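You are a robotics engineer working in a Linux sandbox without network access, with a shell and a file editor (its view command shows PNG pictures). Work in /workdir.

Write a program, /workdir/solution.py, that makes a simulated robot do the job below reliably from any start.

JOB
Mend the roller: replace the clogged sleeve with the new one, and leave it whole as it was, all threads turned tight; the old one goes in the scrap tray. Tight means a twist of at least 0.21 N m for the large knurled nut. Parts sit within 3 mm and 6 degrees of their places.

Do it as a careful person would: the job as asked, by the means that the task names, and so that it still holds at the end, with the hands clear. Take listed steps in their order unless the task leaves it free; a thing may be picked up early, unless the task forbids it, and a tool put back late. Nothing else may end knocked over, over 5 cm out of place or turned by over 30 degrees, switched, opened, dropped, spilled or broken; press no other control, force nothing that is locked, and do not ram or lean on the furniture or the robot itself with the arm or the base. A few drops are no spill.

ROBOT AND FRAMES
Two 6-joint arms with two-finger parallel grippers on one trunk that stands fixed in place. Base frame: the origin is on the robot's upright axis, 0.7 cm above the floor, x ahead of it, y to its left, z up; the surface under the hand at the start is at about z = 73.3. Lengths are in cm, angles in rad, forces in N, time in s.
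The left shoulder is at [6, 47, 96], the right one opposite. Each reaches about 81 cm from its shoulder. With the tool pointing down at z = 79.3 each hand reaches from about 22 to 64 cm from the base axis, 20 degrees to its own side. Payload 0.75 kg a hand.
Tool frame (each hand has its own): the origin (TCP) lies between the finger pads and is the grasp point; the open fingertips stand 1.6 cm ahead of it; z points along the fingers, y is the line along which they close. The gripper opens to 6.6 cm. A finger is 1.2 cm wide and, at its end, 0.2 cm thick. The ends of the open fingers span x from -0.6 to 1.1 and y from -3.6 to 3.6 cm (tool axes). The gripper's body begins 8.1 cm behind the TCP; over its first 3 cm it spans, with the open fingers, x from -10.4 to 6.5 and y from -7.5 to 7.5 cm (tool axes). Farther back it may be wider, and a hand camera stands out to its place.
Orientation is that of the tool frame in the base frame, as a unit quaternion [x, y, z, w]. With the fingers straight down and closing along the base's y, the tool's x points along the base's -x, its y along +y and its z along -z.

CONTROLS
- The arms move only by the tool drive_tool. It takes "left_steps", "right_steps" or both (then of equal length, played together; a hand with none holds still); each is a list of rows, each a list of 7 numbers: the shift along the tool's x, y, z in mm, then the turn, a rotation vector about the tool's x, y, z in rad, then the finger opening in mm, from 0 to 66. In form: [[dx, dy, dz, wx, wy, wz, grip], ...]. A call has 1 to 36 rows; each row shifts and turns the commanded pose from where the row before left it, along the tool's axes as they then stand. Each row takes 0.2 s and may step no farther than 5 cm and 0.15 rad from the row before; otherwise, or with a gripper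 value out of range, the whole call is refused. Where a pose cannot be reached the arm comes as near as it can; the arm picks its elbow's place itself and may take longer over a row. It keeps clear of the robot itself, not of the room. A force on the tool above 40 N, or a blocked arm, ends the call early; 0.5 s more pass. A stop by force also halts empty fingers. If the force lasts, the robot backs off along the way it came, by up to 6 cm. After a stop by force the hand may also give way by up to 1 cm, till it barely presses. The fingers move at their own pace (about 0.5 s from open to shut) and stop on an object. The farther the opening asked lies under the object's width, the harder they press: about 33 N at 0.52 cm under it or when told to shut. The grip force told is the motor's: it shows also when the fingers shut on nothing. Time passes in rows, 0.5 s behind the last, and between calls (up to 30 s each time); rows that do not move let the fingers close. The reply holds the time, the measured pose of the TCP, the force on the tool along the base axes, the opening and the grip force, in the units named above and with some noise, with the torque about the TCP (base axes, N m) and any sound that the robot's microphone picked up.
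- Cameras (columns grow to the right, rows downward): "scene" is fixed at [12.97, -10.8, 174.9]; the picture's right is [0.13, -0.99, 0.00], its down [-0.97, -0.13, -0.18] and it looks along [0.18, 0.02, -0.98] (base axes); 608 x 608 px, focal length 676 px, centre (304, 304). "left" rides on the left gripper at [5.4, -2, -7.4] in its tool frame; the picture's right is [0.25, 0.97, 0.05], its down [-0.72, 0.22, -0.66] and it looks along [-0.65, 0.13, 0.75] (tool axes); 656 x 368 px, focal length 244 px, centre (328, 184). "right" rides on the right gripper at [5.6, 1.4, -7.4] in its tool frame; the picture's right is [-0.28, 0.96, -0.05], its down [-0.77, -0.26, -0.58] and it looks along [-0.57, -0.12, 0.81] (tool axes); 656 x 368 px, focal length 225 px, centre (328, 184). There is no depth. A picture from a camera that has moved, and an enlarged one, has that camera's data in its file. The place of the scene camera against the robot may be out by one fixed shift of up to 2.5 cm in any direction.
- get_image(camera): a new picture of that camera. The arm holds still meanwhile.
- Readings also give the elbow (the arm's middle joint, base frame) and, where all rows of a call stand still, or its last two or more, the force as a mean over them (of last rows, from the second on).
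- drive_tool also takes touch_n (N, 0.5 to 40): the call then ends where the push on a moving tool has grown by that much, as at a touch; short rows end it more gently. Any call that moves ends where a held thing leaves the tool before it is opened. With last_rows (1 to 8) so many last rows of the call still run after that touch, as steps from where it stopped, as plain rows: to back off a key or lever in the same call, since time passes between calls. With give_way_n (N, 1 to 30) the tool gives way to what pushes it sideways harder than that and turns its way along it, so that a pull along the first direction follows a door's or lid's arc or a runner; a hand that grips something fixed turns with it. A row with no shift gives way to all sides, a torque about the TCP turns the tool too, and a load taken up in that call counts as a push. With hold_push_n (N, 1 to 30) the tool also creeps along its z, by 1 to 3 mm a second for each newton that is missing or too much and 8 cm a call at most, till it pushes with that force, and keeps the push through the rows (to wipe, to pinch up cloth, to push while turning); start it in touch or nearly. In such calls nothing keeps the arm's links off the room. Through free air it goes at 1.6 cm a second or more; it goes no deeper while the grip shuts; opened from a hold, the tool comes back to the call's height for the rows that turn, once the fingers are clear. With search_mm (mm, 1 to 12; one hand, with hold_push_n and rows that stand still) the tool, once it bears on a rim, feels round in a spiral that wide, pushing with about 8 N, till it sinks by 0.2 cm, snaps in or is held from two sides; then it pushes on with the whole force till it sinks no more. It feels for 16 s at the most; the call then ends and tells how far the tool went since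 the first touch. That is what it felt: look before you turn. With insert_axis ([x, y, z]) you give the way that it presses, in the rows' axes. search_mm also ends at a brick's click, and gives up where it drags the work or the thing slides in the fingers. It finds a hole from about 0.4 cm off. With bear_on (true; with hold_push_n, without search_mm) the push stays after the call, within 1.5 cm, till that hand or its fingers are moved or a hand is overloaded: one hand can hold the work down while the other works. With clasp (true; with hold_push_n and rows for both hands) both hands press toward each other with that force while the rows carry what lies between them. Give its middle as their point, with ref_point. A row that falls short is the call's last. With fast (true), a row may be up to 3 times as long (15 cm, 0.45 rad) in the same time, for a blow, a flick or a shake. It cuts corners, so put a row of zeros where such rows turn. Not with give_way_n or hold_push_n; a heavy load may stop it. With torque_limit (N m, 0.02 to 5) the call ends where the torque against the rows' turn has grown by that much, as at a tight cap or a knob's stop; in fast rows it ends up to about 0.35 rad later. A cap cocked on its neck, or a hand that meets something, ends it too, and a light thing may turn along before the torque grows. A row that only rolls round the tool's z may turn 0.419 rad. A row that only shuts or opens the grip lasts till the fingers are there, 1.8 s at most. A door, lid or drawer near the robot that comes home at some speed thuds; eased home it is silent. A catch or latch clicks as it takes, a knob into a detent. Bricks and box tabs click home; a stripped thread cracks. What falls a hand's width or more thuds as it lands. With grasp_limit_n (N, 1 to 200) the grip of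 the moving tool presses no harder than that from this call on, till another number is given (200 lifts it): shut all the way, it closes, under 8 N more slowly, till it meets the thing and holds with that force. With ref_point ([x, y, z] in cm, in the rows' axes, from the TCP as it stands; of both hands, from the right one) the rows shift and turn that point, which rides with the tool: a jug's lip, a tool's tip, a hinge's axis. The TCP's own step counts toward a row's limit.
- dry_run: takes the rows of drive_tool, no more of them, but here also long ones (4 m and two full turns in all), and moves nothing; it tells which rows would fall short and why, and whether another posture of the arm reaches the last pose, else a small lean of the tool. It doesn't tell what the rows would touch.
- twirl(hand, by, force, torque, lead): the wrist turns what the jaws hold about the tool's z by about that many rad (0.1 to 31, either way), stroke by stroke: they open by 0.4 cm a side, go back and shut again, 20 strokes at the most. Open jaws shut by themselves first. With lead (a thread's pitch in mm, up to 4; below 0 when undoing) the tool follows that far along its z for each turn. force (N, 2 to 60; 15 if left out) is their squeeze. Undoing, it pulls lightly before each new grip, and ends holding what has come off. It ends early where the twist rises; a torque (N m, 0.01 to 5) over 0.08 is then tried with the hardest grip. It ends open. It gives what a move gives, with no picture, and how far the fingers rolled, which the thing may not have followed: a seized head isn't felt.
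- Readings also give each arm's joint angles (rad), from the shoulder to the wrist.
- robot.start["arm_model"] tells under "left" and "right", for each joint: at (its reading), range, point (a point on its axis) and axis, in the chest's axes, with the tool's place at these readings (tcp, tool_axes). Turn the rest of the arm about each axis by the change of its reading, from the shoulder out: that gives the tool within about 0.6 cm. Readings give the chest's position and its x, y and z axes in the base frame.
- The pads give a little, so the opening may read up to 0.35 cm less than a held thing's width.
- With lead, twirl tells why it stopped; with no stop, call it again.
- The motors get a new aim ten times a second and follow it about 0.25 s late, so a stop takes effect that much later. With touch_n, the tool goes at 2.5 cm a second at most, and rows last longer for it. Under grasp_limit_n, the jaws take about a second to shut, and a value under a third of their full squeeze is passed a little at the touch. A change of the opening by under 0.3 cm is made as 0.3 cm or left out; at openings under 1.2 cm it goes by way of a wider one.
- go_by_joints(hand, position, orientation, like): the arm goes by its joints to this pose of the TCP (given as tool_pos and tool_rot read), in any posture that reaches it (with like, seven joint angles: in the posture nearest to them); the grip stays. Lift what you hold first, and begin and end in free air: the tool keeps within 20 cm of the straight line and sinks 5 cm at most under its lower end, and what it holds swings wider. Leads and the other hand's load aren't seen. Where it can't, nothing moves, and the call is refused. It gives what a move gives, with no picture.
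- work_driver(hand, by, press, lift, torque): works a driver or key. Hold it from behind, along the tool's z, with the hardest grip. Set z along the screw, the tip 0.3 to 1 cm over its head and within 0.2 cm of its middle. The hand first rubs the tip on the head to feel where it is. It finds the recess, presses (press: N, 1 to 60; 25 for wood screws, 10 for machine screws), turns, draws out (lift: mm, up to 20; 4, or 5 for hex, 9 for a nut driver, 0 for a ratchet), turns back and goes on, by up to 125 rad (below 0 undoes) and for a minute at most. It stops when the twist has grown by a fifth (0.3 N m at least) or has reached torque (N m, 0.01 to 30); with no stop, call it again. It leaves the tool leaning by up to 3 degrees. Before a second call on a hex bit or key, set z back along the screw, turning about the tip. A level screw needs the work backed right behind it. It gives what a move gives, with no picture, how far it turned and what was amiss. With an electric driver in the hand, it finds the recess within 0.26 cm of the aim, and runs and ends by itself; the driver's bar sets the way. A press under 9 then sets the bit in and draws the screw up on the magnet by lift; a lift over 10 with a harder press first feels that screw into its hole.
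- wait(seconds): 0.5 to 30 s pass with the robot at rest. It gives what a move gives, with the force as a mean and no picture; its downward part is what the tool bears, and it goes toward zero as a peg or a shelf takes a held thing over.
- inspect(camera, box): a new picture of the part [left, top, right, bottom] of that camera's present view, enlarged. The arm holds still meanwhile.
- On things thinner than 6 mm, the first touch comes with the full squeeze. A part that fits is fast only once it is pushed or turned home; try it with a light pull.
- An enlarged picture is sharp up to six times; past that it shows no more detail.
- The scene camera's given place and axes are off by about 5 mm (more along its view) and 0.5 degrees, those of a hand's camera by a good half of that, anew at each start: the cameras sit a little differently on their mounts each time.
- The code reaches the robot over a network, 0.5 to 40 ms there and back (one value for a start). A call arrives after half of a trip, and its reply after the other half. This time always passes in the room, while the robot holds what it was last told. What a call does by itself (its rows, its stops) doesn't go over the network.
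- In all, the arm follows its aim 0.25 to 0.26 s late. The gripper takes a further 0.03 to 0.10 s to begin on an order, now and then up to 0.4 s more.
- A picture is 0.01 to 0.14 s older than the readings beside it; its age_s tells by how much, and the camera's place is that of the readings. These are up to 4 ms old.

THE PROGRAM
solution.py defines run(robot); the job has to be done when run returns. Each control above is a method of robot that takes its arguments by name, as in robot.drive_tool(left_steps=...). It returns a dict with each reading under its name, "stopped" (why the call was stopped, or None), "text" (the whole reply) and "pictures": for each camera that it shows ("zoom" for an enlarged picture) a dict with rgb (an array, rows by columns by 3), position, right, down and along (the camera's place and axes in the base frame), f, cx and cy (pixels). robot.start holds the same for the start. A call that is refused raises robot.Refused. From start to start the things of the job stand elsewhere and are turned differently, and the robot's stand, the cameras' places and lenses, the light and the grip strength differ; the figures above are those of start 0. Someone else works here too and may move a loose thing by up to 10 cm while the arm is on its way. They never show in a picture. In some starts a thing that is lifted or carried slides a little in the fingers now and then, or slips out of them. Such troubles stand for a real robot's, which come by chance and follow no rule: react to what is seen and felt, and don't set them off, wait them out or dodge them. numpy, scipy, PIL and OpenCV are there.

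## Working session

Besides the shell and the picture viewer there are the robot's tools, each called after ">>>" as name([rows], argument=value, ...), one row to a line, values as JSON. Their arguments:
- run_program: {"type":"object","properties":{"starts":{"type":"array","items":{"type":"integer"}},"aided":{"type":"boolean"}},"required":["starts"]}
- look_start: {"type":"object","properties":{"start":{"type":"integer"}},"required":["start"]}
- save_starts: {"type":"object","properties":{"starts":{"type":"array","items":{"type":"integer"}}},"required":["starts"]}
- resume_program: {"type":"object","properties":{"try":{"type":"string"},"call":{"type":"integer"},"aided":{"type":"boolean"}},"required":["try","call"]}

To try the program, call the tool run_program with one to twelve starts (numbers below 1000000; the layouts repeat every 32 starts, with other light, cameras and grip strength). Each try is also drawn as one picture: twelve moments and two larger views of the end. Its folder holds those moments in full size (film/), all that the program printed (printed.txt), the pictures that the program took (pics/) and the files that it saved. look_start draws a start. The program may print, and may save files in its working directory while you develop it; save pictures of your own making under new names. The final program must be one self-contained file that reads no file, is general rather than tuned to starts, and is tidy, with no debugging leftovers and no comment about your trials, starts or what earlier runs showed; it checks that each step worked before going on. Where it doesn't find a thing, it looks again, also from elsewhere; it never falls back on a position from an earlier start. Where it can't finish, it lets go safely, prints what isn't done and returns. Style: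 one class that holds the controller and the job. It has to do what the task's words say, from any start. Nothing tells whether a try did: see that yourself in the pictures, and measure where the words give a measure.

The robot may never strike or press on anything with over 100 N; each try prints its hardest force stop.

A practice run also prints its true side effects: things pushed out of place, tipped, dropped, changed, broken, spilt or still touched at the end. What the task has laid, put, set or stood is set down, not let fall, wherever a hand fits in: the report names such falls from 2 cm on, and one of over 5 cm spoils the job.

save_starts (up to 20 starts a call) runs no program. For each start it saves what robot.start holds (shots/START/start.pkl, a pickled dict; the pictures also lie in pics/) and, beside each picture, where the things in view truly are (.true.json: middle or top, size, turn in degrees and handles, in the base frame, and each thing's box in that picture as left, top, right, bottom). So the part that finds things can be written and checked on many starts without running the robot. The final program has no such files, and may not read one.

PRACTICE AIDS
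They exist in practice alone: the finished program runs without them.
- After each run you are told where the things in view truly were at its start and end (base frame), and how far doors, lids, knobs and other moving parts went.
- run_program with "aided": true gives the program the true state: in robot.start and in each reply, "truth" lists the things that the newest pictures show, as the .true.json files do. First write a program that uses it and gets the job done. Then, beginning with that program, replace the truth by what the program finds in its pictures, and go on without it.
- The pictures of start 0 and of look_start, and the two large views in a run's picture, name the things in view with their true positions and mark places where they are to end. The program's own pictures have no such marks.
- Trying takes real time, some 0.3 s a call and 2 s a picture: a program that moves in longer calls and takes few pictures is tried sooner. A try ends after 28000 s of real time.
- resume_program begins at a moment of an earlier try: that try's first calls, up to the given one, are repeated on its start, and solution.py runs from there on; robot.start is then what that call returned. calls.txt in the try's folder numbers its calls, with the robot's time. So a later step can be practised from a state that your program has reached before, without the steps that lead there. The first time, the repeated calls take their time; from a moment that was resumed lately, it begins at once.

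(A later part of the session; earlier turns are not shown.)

```bash
cd /workdir && cat src/25_plan.py src/30_camera.py src/35_edges.py
```

```text
    # ------------------------------------------------------------------ planning

    def balls(self, arm, q, width):
        """Centres and radii of balls that cover the hand and the forearm."""
        fingers = [(FINGER_BALLS + [0, width / 2, 0, 0]) * [1, side, 1, 1] for side in (1, -1)]
        hand = np.vstack([*fingers, HAND_BALLS])
        position, axes = self.forward(arm, q)
        centres = position[..., None, :] + hand[:, :3] @ np.swapaxes(axes, -1, -2)
        forearm = (about(2, q[..., 0]) @ about(1, q[..., 1] + q[..., 2]))[..., None, :, 2]
        behind = centres[..., -1:, :] - np.array([[6], [12], [18], [24]]) * forearm
        return np.concatenate([centres, behind], -2), np.r_[hand[:, 3], [4.5] * 4]

    def strain(self, arm, q, width, part=None, carried=False):
        """How near postures come to the arm's limits and to things; each limit that is reached adds one."""
        centres, radii = self.balls(arm, q, width)
        wrist = centres[..., -5, :] - arm.shoulder
        margins = [15 * (np.minimum(q - arm.limits[:, 0], arm.limits[:, 1] - q) - 0.1),
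                   np.stack([REACH - length(wrist), length(wrist[..., :2]) / 3 - 6, (wrist[..., 0] - 6) / 2,
                             10 * (q[..., 4] - 0.25), 5 * (1.25 - np.abs(q[..., 3]))], -1)]
        if carried:
            radius, height = extent(part)
            position, axes = self.forward(arm, q)
            spine = arm.hold[0] + np.linspace(0, height, 4)[:, None] * arm.hold[1][:, 2]
            centres = np.concatenate([centres, position[..., None, :] + spine @ np.swapaxes(axes, -1, -2)], -2)
            radii = np.r_[radii, [radius] * 4]
        other = self.arms[arm is self.arms[0]]
        other_centres, other_radii = self.balls(other, other.q, other.width)
        gaps = [centres[..., 2] - self.board,
                np.min(length(centres[..., None, :] - other_centres[::2]) - other_radii[::2] - 3, -1),
                *(distance(body, centres) for body in self.things.values() if body is not part)]
        margins.append(np.min(gaps, 0) - radii)
        return np.exp(-3 * np.concatenate(margins, -1).clip(-9)).sum(-1) + 0.5 * q[..., 3] ** 2

    @staticmethod
    def hold_of(part, lean, roll=0.0, across=FINGERTIPS[0]):
        """A part's foot and axes in the axes of a tool that grips it with the given lean."""
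        height, ahead = GRIPS[part.name]
        axes = attitude(0.0, lean, roll).T
        return np.array([across, 0, ahead]) - axes[:, 2] * height * part.size[2], axes

    def stance(self, arm, part, hold, foot, rise, axes=np.eye(3)):
        """The best way round for a hand that holds a part at a place and lifts it. Returns strain and tool pose."""
        tool_axes = axes @ about(2, np.linspace(0, 2 * np.pi, 48, endpoint=False)) @ hold[1].T
        positions = foot - tool_axes @ hold[0]
        stops = [positions - self.stand_off(part) * tool_axes[..., 2], positions, positions + rise / 2 * UP, positions + rise * UP]
        strains = self.strain(arm, self.inverse(arm, np.array(stops), tool_axes), self.gape(part), part).max(0)
        best = strains.argmin()
        return strains[best], positions[best], tool_axes[best]

    @staticmethod
    def gape(part):
        return min(2 * extent(part)[0] + 1.6, 6.6)

    @staticmethod
    def stand_off(part):
        return 3.2 + 0.3 * extent(part)[1]

    def choose_grip(self, part, ends):
        """The arm and the hold that suit all the places (foot, rise, axes) that a part is to be at."""
        slant = 0.4 if "sleeve" in part.name else 0.0
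        options = [(arm, self.hold_of(part, lean), 3 * (lean - slant) ** 2 + 0.1 * (arm is not self.active))
                   for arm in self.arms for lean in np.arange(0, 1.25, 0.1)]
        return min(options, key=lambda each: each[2] + sum(self.stance(each[0], part, each[1], *end)[0] for end in ends))[:2]

    def choose_spot(self, arm, near):
        """A free place on the board where the arm can set its load down."""
        part = arm.load
        room = np.min([distance(body, self.spots + UP / 2) for body in self.things.values() if body is not part], 0)
        costs = np.exp(extent(part)[0] + 2 - room) + 0.02 * length((self.spots - near)[:, :2])
        return self.spots[min(np.argsort(costs)[:60],
                              key=lambda k: costs[k] + self.stance(arm, part, arm.hold, self.spots[k], 5)[0])]

    def travel(self, arm, goal):
        """Go to joint angles through free air, by way of a detour where things are in the way."""
        start = self.true_angles(arm, arm.q)
        count = 120
        detours = start + self.random.uniform(size=(count, 2, 1)).cumprod(1)[:, ::-1] * (goal - start)
        detours[1:] += self.random.uniform(0, 0.45, (count - 1, 1, 1)) * (
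            self.random.normal(size=(count - 1, 2, 6)) * [0.3, 0.4, 0.5, 0, 0.4, 0] + [0, -1, 0.3, 0, 0.5, 0])
        routes = np.concatenate([np.tile(start, (count, 1, 1)), detours, np.tile(goal, (count, 1, 1))], 1)
        q = np.linspace(routes[:, :-1], routes[:, 1:], 10, axis=2).reshape(count, -1, 6)
        positions = self.forward(arm, q)[0]
        strains = self.strain(arm, q, arm.width, arm.load, bool(arm.load))[:, 1:]
        best = np.argmin(np.sum((0.1 + strains) * length(np.diff(positions, axis=1)), 1))
        route = routes[best] if best else routes[0, ::3]
        for here, there in zip(route, route[1:]):
            way = length(self.forward(arm, there)[0] - self.forward(arm, here)[0])
            for stop in np.linspace(here, there, 2 + int(way / 20))[1:]:
                self.hop(arm, stop)

    # ------------------------------------------------------------------ cameras

    @staticmethod
    def camera_pose(picture):
        axes = np.array([picture["right"], picture["down"], picture["along"]]).T
        return np.array(picture["position"], float), Rotation.from_matrix(axes).as_matrix()

    def snap(self, arm, point=None, radius=0.0):
        """Take a picture with a hand's camera, enlarged around a point if one is given."""
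        self.read(self.robot.wait(seconds=0.5))
        if point is None:
            return self.make_view(arm, self.robot.get_image(camera=arm.name)["pictures"][arm.name])
        view = self.make_view(arm, self.robot.start["pictures"][arm.name])
        view.q = arm.q
        self.locate_views([view])
        size = np.array(view.rgb.shape[1::-1])
        half = size * np.clip(view.focal * radius / length(point - view.place) / size[1], 0.1, 0.49)
        centre = project(view, point).clip(half, size - half)
        reply = self.robot.inspect(camera=arm.name, box=np.rint([*centre - half, *centre + half]).tolist())
        return self.make_view(arm, reply["pictures"]["zoom"])

    def make_view(self, arm, picture):
        place, camera = self.camera_pose(picture)
        axes = camera @ arm.mount[1].T
        view = SimpleNamespace(
            arm=arm, q=self.inverse(arm, place - axes @ arm.mount[0], axes), width=arm.width,
            rgb=np.ascontiguousarray(picture["rgb"], np.uint8), focal=picture["f"],
            centre=np.array([picture["cx"], picture["cy"]]) - 0.5, blurred={})
        self.locate_views([view])
        return view

    def locate_views(self, views):
        """Give the views their true camera poses according to the present calibration."""
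        for arm in self.arms:
            own = [view for view in views if view.arm is arm]
            if own:
                askew = turn(arm.camera_turn)
                place = FINGERTIPS + askew @ (arm.mount[0] + arm.camera_shift - FINGERTIPS)
                poses = self.forward(arm, self.true_angles(arm, np.array([view.q for view in own])))
                for view, position, axes in zip(own, *poses):
                    view.tool = position, axes
                    view.place, view.axes = position + axes @ place, axes @ askew @ arm.mount[1]

    @staticmethod
    def finger_points(width):
        """Hull corners of both fingers in tool axes."""
        return (FINGER + [0, width / 2, 0]) * np.array([[[1, 1, 1]], [[1, -1, 1]]])

    def open_pixels(self, view, margin):
        """Mask of the pixels that lie more than margin (rad) clear of the fingers."""
        mask = np.ones(view.rgb.shape[:2], np.uint8)
        for finger in self.finger_points(view.width):
            outline = cv2.convexHull(project(view, view.tool[0] + finger @ view.tool[1].T).clip(-3e4, 3e4).astype(np.int32))
            cv2.fillConvexPoly(mask, outline, 0)
            cv2.polylines(mask, [outline], True, 0, int(2 * margin * view.focal) + 1)
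        return mask

    @staticmethod
    def map_points(cells, height):
        """Base frame points of map cells given as (column, row)."""
        return np.concatenate([MAP_CORNER + MAP_CELL * cells[..., ::-1], np.full_like(cells[..., :1], height)], -1)

    def from_above(self, view, height):
        """The picture laid onto a level plane, and the mask of the cells that it shows well."""
        points = self.map_points(np.dstack(np.indices(MAP_SHAPE, float)[::-1]), height)
        pixels = project(view, points).clip(-9, 9999).astype(np.float32)
        shown = cv2.remap(self.open_pixels(view, 0.04), pixels, None, cv2.INTER_NEAREST)
        shown[length(points - view.place) > 1.9 * (view.place[2] - height)] = 0
        return cv2.remap(view.rgb, pixels, None, cv2.INTER_CUBIC), shown

    # ------------------------------------------------------------------ fitting outlines to pictures

    @staticmethod
    def edge_profiles(view, pixels, tangents, steps):
        """Edge strength (0..1) on 25 places across each outline point, steps pixels apart."""
        normals = tangents[:, ::-1] * [1, -1]
        gap = max(1, round(np.median(steps)))
        if gap not in view.blurred:
            view.blurred[gap] = cv2.GaussianBlur(view.rgb + np.float32(14), (0, 0), 0.6 * gap)
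        line = pixels[:, None] + np.arange(-12, 13)[:, None] * (normals * steps[:, None])[:, None]
        one, other = (sum(cv2.remap(view.blurred[gap], np.float32(line + gap * (along * tangents + side * normals)[:, None]),
                                    None, cv2.INTER_LINEAR, borderMode=cv2.BORDER_REPLICATE)
                          for along in (-3, -1.5, 0, 1.5, 3)) for side in (-0.8, 0.8))
        strength = length((one - other) / one.mean(1, keepdims=True))
        return strength / (0.08 + 0.5 * strength + 0.5 * strength.max(1, keepdims=True))

    def outline_in_sight(self, view, bodies):
        """The part of the bodies' outline that the picture shows, and whether they are covered."""
        points, tangents = map(np.vstack, zip(*(outline(body, view.place) for body in bodies)))
        pixels = project(view, points)
        seen = np.all((pixels > 3) & (pixels < np.array(view.rgb.shape[1::-1]) - 4), 1)
        if bodies[0].name != "fingers":
            seen[seen] = self.open_pixels(view, 0.02)[tuple(pixels[seen].astype(int).T[::-1])] > 0
            for body in {**self.things, **{body.name: body for body in bodies}}.values():
                if body.profile is not None:
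                    seen[seen] = ~hides(body, points[seen], view.place)
        return points[seen], tangents[seen]

    def outline_samples(self, view, bodies, freedoms, reach):
        """Edge profiles across the visible outline, and how each freedom shifts the outline along them."""
        points, tangents = self.outline_in_sight(view, bodies)
        if not len(points):
            return np.zeros((0, 25)), np.zeros((0, 8))
        pixels, spokes = project(view, points), points - middle(bodies[0])
        tangents = unit(project(view, points + 0.01 * tangents) - pixels)
        steps = np.maximum(reach * view.focal / ((points - view.place) @ view.axes[:, 2]) / 12, 0.3)
        motions = [*np.eye(3), *np.cross(np.eye(3)[:, None], spokes), spokes,
                   (spokes @ bodies[0].axes * [1, -1, 0]) @ bodies[0].axes.T]
        moved = np.array([project(view, points + 1e-3 * motion) - pixels for motion in motions]) / 1e-3
        slopes = np.sum(moved * tangents[:, ::-1] * [1, -1], -1).T @ freedoms / steps[:, None]
        return self.edge_profiles(view, pixels, tangents, steps), slopes

    def best_step(self, profiles, slopes, moved):
        """The change of the freedoms that brings the outline onto the strongest edges, and its merit."""
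        rows = np.arange(len(profiles))
        merit = np.pad(profiles - profiles.mean(1, keepdims=True), ((0, 0), (1, 1)))
        few = rows[::1 + len(rows) // 500]
        shape = np.linalg.cholesky(np.linalg.inv(slopes.T @ slopes / (16 * len(rows)) + np.eye(8)))
        best = np.zeros(8)
        for width in (1.0, 0.6, 0.3, 0.15):
            tried = np.vstack([best, best + width * self.random.normal(size=(800, 8)) @ shape.T])
            places = np.rint(tried @ slopes[few].T + 13).astype(int).clip(0, 26)
            best = tried[np.argmax(merit[few, places].mean(1) - 0.003 * length(moved + tried) ** 2)]
        before, centre, after = profiles[:, :-2], profiles[:, 1:-1], profiles[:, 2:]
        peaks = np.arange(-11, 12) + 0.5 * (before - after) / np.minimum(before + after - 2 * centre, -1e-6)
        peaks[(centre <= before) | (centre < after) | (centre < 0.3)] = 99
        for _ in range(6):
            nearest = np.abs(peaks - (slopes @ best)[:, None]).argmin(1)
            miss = peaks[rows, nearest] - slopes @ best
            weighted = slopes.T * centre[rows, nearest] * np.clip(1 - (miss / 3) ** 2, 0, 1) ** 2
            best = best + np.linalg.solve(weighted @ slopes + 2 * np.eye(8), weighted @ miss - 2 * (moved + best))
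        return best, merit[rows, np.rint(slopes @ best + 13).astype(int).clip(0, 26)].sum() / (len(rows) + 15)

    def fit(self, views, bodies, reaches, shift, spin=(0, 0, 0), scale=0.0, stretch=0.0, axes=np.eye(3)):
        """Move the bodies as one, by about the given amounts at most, till their outline lies on edges.

        The reaches are the widths of the search, from wide to narrow. Returns how well the outline fits.
        """
        freedoms = block_diag(axes * shift, axes * spin, scale, stretch)
        moved, merit = np.zeros(8), 0.0
        for reach in reaches:
            samples = [self.outline_samples(view, bodies, freedoms, reach) for view in views]
            profiles, slopes = map(np.vstack, zip(*samples))
            if len(profiles) < 15:
                return 0.0
            step, merit = self.best_step(profiles, slopes, moved)
            moved, step, pivot = moved + step, freedoms @ step, middle(bodies[0])
            for body in bodies:
                body.foot = pivot + step[:3] + (1 + step[6]) * turn(step[3:6]) @ (body.foot - pivot)
                body.axes = turn(step[3:6]) @ body.axes
                body.size = body.size * (1 + step[6] + step[7] * np.array([1, -1, 0]))
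        return merit
```

```bash
cd /workdir && cat src/40_survey.py src/45_find.py; cat dev/off.py dev/ed.py
```

```text
    # ------------------------------------------------------------------ survey and calibration

    def rest_pose(self, arm):
        return self.inverse(arm, arm.shoulder + [24, 4 * arm.side, 18], attitude(0.0))

    def survey(self):
        """Picture the bench from many postures of each arm."""
        stations = [(30, 22, 0.0, 0.0, 0.0), (31, 20, 0.9, 0.45, 1.0), (23, 10, -1.0, 0.45, -1.5),
                    (27, 0, 0.0, 0.1, 1.4), (28, 8, -0.4, 0.7, 2.3), (34, 10, 0.0, 0.2, -0.6),
                    (44, 22, 0.0, 0.1, -1.5), (40, 16, 0.5, 0.7, -2.4)]
        views = []
        for arm in self.arms:
            self.hop(arm, self.rest_pose(arm))
        for arm in self.arms:
            for x, y, swing, lean, roll in stations:
                position = np.array([x, y * arm.side, self.table + 32])
                axes = attitude(self.heading(arm, position) - swing * arm.side, lean, -roll * arm.side)
                self.hop(arm, self.inverse(arm, position, axes))
                self.read(self.robot.wait(seconds=0.5))
                views.append(self.snap(arm))
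            self.hop(arm, self.rest_pose(arm))
        return views

    def texture(self, view):
        """Fine detail of the bench from above, freed of light and shade, and where it is valid."""
        picture, shown = self.from_above(view, self.table)
        level, weight = np.log(picture + np.float32(15)), shown.astype(np.float32)
        fine, broad = (cv2.GaussianBlur(level * weight[..., None], (0, 0), sigma)
                       / (cv2.GaussianBlur(weight, (0, 0), sigma)[..., None] + 1e-6) for sigma in (1.1, 4.0))
        detail = 128 + 127 * np.tanh(6 * (fine - broad) * weight[..., None])
        return detail.astype(np.uint8), cv2.erode(shown, np.ones((15, 15), np.uint8), borderValue=0)

    def coarse_matches(self, views):
        sift = cv2.SIFT_create(500, contrastThreshold=0.03)
        found = []
        for view in views:
            detail, valid = self.texture(view)
            grey = cv2.cvtColor(detail, cv2.COLOR_RGB2GRAY)
            spots = {key.pt for key in sift.detect(grey, valid)}
            keys, words = sift.compute(grey, [cv2.KeyPoint(x, y, 5.0, 0.0) for x, y in spots])
            found.append((np.array([key.pt for key in keys]), words))
        for (i, (here, words)), (j, (there, others)) in combinations(enumerate(found), 2):
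            if min(len(here), len(there)) < 10:
                continue
            alike = (unit(words) @ unit(others).T) * (length(here[:, None] - there) < 12 / MAP_CELL)
            best = alike.argmax(1)
            keep = (alike.argmax(0)[best] == np.arange(len(here))) & (alike.max(1) > 0.85)
            if keep.sum() >= 8:
                here, there = here[keep], there[best[keep]]
                agree = cv2.estimateAffine2D(here, there, ransacReprojThreshold=5)[1][:, 0] > 0
                if agree.sum() >= 8:
                    yield i, j, here[agree], there[agree]

    def fine_matches(self, views):
        found = []
        for view in views:
            detail, valid = self.texture(view)
            grey = cv2.cvtColor(detail, cv2.COLOR_RGB2GRAY)
            corners = cv2.goodFeaturesToTrack(grey, 250, 0.004, 14, mask=valid, blockSize=9)
            found.append((detail, valid, np.zeros((0, 2), np.float32) if corners is None else corners[:, 0]))
        for (i, (detail, _, here)), (j, (other, valid, _)) in combinations(enumerate(found), 2):
            here = here[valid[here[:, 1].astype(int), here[:, 0].astype(int)] > 0]
            if len(here):
                there, followed, _ = cv2.calcOpticalFlowPyrLK(detail, other, here, None, winSize=(17, 17), maxLevel=1)
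                keep = [k for k in np.flatnonzero((followed[:, 0] > 0) & (length(here - there) < 9))
                        if cv2.matchTemplate(cv2.getRectSubPix(detail, (17, 17), here[k].tolist()),
                                             cv2.getRectSubPix(other, (17, 17), there[k].tolist()),
                                             cv2.TM_CCOEFF_NORMED)[0, 0] > 0.8]
                yield i, j, here[keep].astype(float), there[keep].astype(float)

    def adjust(self, views, matches, tolerances):
        """Fit joint offsets, camera mounts and the bench's height so that matched spots coincide."""
        owners, pixels = [], []
        for i, j, here, there in matches:
            owners.append(np.tile([i, j], (len(here), 1)))
            pixels.append(np.stack([(project(views[k], self.map_points(cells, self.table)) - views[k].centre)
                                    / views[k].focal for k, cells in ((i, here), (j, there))], 1))
        if not owners:
            return 0
        owners, pixels = np.concatenate(owners), np.concatenate(pixels)
        sights = np.concatenate([pixels, np.ones_like(pixels[..., :1])], -1)
        spread = np.r_[np.tile(np.r_[0.03, 0.01, 0.01, 0.06, 0.06, 0.06, 0.01, 0.01, 0.01, 0.02, 0.015, 0.001,
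                                     1e-6, 3e-4, 5e-4, 2e-3, 1e-3, 1e-6, 0.004, 0.004, 0.004], 2), 1.5]
        prior = np.r_[np.zeros(42), self.table]

        def gaps(values):
            for arm, own in zip(self.arms, values[:42].reshape(2, 21).copy()):
                arm.flaws, arm.camera_turn = own[:18].reshape(3, 6), own[18:]
            self.table = values[42]
            self.locate_views(views)
            places = np.array([view.place - self.table * UP for view in views])
            ray = np.einsum("nkij,nkj->nki", np.array([view.axes for view in views])[owners], sights)
            slope = ray[..., :2] / ray[..., 2:]
            on_table = np.diff(places[owners, :2] - slope * places[owners, 2:], axis=1)[:, 0]
            on_board = on_table + BOARD_THICKNESS * (slope[:, 1] - slope[:, 0])
            nearer = 1.3 * length(on_board) < length(on_table)
            return np.where(nearer[:, None], on_board, on_table) * 38 / places[:, 2].mean()

        def residuals(values, tolerance):
            gap = gaps(values) / tolerance
            return np.r_[(gap / np.sqrt(1 + length(gap) ** 2)[:, None]).ravel(), (values - prior) / spread]

        values = np.concatenate([np.r_[arm.flaws.ravel(), arm.camera_turn] for arm in self.arms] + [[self.table]])
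        for tolerance in tolerances:
            values = least_squares(residuals, values, x_scale=spread, max_nfev=12, ftol=1e-3, args=(tolerance,)).x
        gap = length(gaps(values))
        self.dbg = (len(gap), int((gap < 0.1).sum()), int((gap < 0.3).sum()), float(np.median(gap[gap < .3]).round(3)))
        return np.bincount(owners[gap < 0.12].ravel(), minlength=len(views))

    def fit_fingers(self, views):
        """Find where the camera truly sits by the fingers' outline in the mean of a hand's pictures."""
        view = SimpleNamespace(**vars(views[0]))
        view.rgb, view.blurred = np.mean([each.rgb for each in views], 0).astype(np.uint8), {}
        position, axes = view.tool
        tries = []
        for reach in (1.3, 0.9, 0.6):
            fingers = make_body("fingers", position, axes=axes)
            fingers.edges = np.vstack([(FINGER_EDGES + [0, view.width / 2, 0]) * [1, side, 1] for side in (1, -1)])
            tries.append((self.fit([view], [fingers], (reach, 0.3, 0.15, 0.15), shift=0.4), fingers.foot))
        merit, seen_at = max(tries, key=lambda each: each[0])
        view.arm.camera_shift = view.arm.camera_shift + (position - seen_at) @ axes
        return merit

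    def calibrate(self, views):
        self.fs = [round(float(self.fit_fingers([view for view in views if view.arm is arm])), 2) for arm in self.arms]
        self.locate_views(views)
        self.adjust(views, list(self.coarse_matches(views)), (4.0, 1.5, 0.5, 0.25))
        self.adjust(views, list(self.fine_matches(views)), (0.4, 0.15))
        return self.adjust(views, list(self.fine_matches(views)), (0.12,))

    # ------------------------------------------------------------------ finding things

    def likeness(self, views, name, height):
        """Map of how much the pictures show a thing's hue at a height."""
        total, count = np.zeros(MAP_SHAPE, np.float32), np.full(MAP_SHAPE, 0.5, np.float32)
        for view in views:
            picture, shown = self.from_above(view, height)
            level = np.log(picture + np.float32(6))
            total += shown * np.exp(-(length(level[..., ::2] - level[..., 1:2] - HUES[name]) / 0.35) ** 2)
            count += shown
        return total / count

    def blobs(self, likeness, radius, count):
        """The spots on the board's level where a map stands out most against its surroundings."""
        inner, outer = (cv2.blur(likeness, (int(width * radius / MAP_CELL),) * 2) for width in (1.7, 3.2))
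        contrast = inner - 0.8 * outer
        for _ in range(count):
            cell = cv2.minMaxLoc(contrast)[3]
            cv2.circle(contrast, cell, int((1 + radius) / MAP_CELL), -1, -1)
            yield self.map_points(np.array(cell, float), self.board)

    def best_guess(self, views, guesses, reaches, **freedom):
        """Fit each guess, a list of bodies, roughly, and the better ones finely. Returns merit and bodies."""
        guesses = sorted(guesses, key=lambda bodies: -self.fit(views, bodies, reaches[:1], **freedom))[:4]
        return max(((self.fit(views, bodies, reaches, **freedom), bodies) for bodies in guesses),
                   key=lambda each: each[0])

    def accept(self, merit, bodies, least):
        """Take over fitted poses if the fit is good enough."""
        if merit >= least:
            for body in bodies:
                vars(self.things.setdefault(body.name, body)).update(vars(body))
        return merit >= least

    def find_frame(self, views):
        likeness = self.likeness(views, "disc", self.board + 16) + self.likeness(views, "old sleeve", self.board + 9)
        guesses = [[make_body(name, spot + ROUND[name][2] * UP) for name in ["axle", "lower disc", *self.stack]]
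                   for spot in self.blobs(likeness, 2.4, 3)]
        merit, roller = self.best_guess(views, guesses, (1.5, 0.8, 0.5), shift=0.6, scale=0.04)
        scale = roller[0].size[2]
        base = roller[0].foot - ROUND["axle"][2] * scale * UP
        guesses = [[make_body("plate", base, scale, about(2, yaw))] for yaw in np.arange(0, 6.2, 0.2)]
        plate = self.best_guess(views, guesses, (2.5, 1.0, 0.5), shift=0.0, spin=0.1 * UP)[1]
        return self.accept(merit, roller + plate, 0.1)

    def find_tray(self, views):
        sizes = dict(scale=0.04, stretch=0.04)
        spots = self.blobs(self.likeness(views, "tray", self.board + 1), 6.0, 4)
        guesses = [[make_body("tray", spot, axes=about(2, yaw))] for spot in spots for yaw in np.arange(0, 3.1, 0.39)]
        rough = self.best_guess(views, guesses, (2.5, 1.2, 0.7), shift=(1, 1, 0), spin=0.2 * UP, **sizes)[1][0]
        guesses = [[make_body("tray", rough.foot + [x, y, 0], axes=about(2, yaw) @ rough.axes)]
                   for x, y, yaw in product(range(-2, 3), range(-2, 3), (0, np.pi / 2))]
        return self.accept(*self.best_guess(views, guesses, (1.1, 0.7, 0.7), shift=(0.5, 0.5, 0.1), spin=0.02 * UP,
                                            **sizes), 0.15)

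    def find_part(self, views, name):
        likeness = sum(self.likeness(views, name, self.board + height) for height in (3, 8))
        guesses = [[make_body(name, spot, self.things["axle"].size[2])] for spot in self.blobs(likeness, 2.7, 3)]
        return self.accept(*self.best_guess(views, guesses, (2.0, 0.8, 0.5), shift=(1, 1, 0.3)), 0.15)

    def find_spots(self, views):
        """Places on the bare board, where parts can be set down."""
        pictures, shown = map(np.array, zip(*(self.from_above(view, self.board) for view in views)))
        mosaic = np.ma.median(np.ma.array(pictures, mask=np.repeat(shown[..., None] == 0, 3, -1)), 0).filled(0)
        level = cv2.GaussianBlur(np.log(mosaic + 10), (0, 0), 2)
        points = self.map_points(np.dstack(np.indices(MAP_SHAPE, float)[::-1]), self.board)
        gaps = distance(self.things["plate"], points)
        change = level - np.median(level[(gaps > 2) & (gaps < 7)], 0)
        shade = change.mean(-1)
        bare = (np.abs(shade) < 0.25) & (length(change - shade[..., None]) < 0.08)
        room = cv2.distanceTransform(bare.astype(np.uint8), cv2.DIST_L2, 5) * MAP_CELL
        self.spots = points[::13, ::13][((room > 3) & (gaps < 16))[::13, ::13]]

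    # ------------------------------------------------------------------ close looks

    def frame(self):
        return [self.things[name] for name in ["axle", "lower disc", "plate", *self.stack]]

    def seat(self, name):
        """Where a part's foot belongs, and how far it rises to be clear of the axle."""
        axle = self.things["axle"]
        height = (ROUND[name][2] - ROUND["axle"][2]) * axle.size[2]
        return axle.foot + height * UP, extent(axle)[1] - height + 1.2

    def track(self, views, bodies, **freedom):
        """Fit bodies that are about where they were thought to be."""
        tries = [[copy(body) for body in bodies] for _ in range(3)]
        merits = [self.fit(views, each, (reach, 0.3, 0.2), **freedom) for each, reach in zip(tries, (1.4, 0.8, 0.4))]
        return self.accept(max(merits), tries[np.argmax(merits)], 0.1)

    def observe(self, arm, part):
        """Look closely at a part or at the frame that it sits on."""
        radius, height = extent(part)
        mounted = part.name in self.stack
        view = self.snap(arm, part.foot + 0.8 * height * part.axes[:, 2], radius + 3)
        if not self.track([view], self.frame() if mounted else [part], shift=0.4):
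            raise RuntimeError(f"the {part.name} is not where it was")
        if mounted and part.name == "nut":
            self.fit([view], [part], (0.4, 0.2), shift=0.3 * UP)
        return view

    def check_hold(self, arm):
        """See how the load sits in the fingers."""
        part = arm.load
        view = self.snap(arm, middle(part), length(extent(part)) + 1.5)
        position, axes = view.tool
        if not self.track([view], [part], shift=(0.3, 0.02, 0.3), spin=(0, 0.05, 0), axes=axes):
            raise RuntimeError(f"the {part.name} sits askew in the fingers")
        arm.hold = (part.foot - position) @ axes, axes.T @ part.axes
        return view

import pickle,types,glob,sys,time
sys.path.insert(0,'/workdir/dev')
from rec import load
exec(compile(''.join(open(f).read() for f in sorted(glob.glob('/workdir/src/*.py'))),'/workdir/solution.py','exec'))
def truth(L,upto=None):
    T={}
    for n,k,d in L[:upto]:
        for t in d.get('truth') or []:
            nm=t['name']
            if nm=='blue end disc' and t['tilt']<20 and 78.5<t['centre'][2]<82.5: nm='lower disc'
            T[nm]=t
    return T
def views(run):
    L=load(run);m=RollerMender(types.SimpleNamespace(start=L[0][2]));V=[]
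    for i,(n,k,d) in enumerate(L):
        if 'left_tool_pos' in d:m.read(d)
        if n in('get_image','inspect') and k['camera']!='scene':
            V.append(m.make_view(m.arms[k['camera']=='right'],next(iter(d['pictures'].values()))));V[-1].i=i;V[-1].zoom=n=='inspect'
    return m,V,L
def mont(ims,cols,fn='/workdir/dev/m.png',sc=1):
    h=max(i.shape[0] for i in ims);w=max(i.shape[1] for i in ims);W=np.zeros((h*-(-len(ims)//cols),w*cols,3),np.uint8)
    for k,i in enumerate(ims): W[h*(k//cols):,w*(k%cols):][:i.shape[0],:i.shape[1]]=i if i.ndim==3 else i[...,None]
    cv2.imwrite(fn,cv2.resize(W,None,fx=sc,fy=sc,interpolation=cv2.INTER_AREA)[...,::-1])
def gam(im,g=.55): return (255*(im/255.)**g).astype(np.uint8)
def calibrated(r):
    m,V,L=views(r);m.table,A=pickle.load(open(f'/workdir/runs/{r}/cal.pkl','rb'))
    for a,x in zip(m.arms,A):a.flaws,a.camera_shift,a.camera_turn=x
    m.locate_views(V);return m,V,L
def draw(m,v,bodies,size=300,g=.7,crop=True,pad=1.25):
    P=m.outline_in_sight(v,bodies)[0]
    if len(P)<10:return None
    p=project(v,P);c=(p.min(0)+p.max(0))/2;k=size/(np.ptp(p,axis=0).max()*pad+10)
    M=np.array([[k,0,size/2-k*c[0]],[0,k,size/2-k*c[1]]]);im=cv2.warpAffine(gam(v.rgb,g),M,(size,size),flags=cv2.INTER_CUBIC)
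    for x,y in np.rint(p*k+M[:,2]).astype(int):im[y,x]=(0,255,0)
    return im
def sub(f,a,b):
    import glob
    f=glob.glob(f'/workdir/src/{f}*')[0] if '/' not in f else f
    s=open(f).read();assert s.count(a)==1,(f,a[:80],s.count(a));open(f,'w').write(s.replace(a,b))
```

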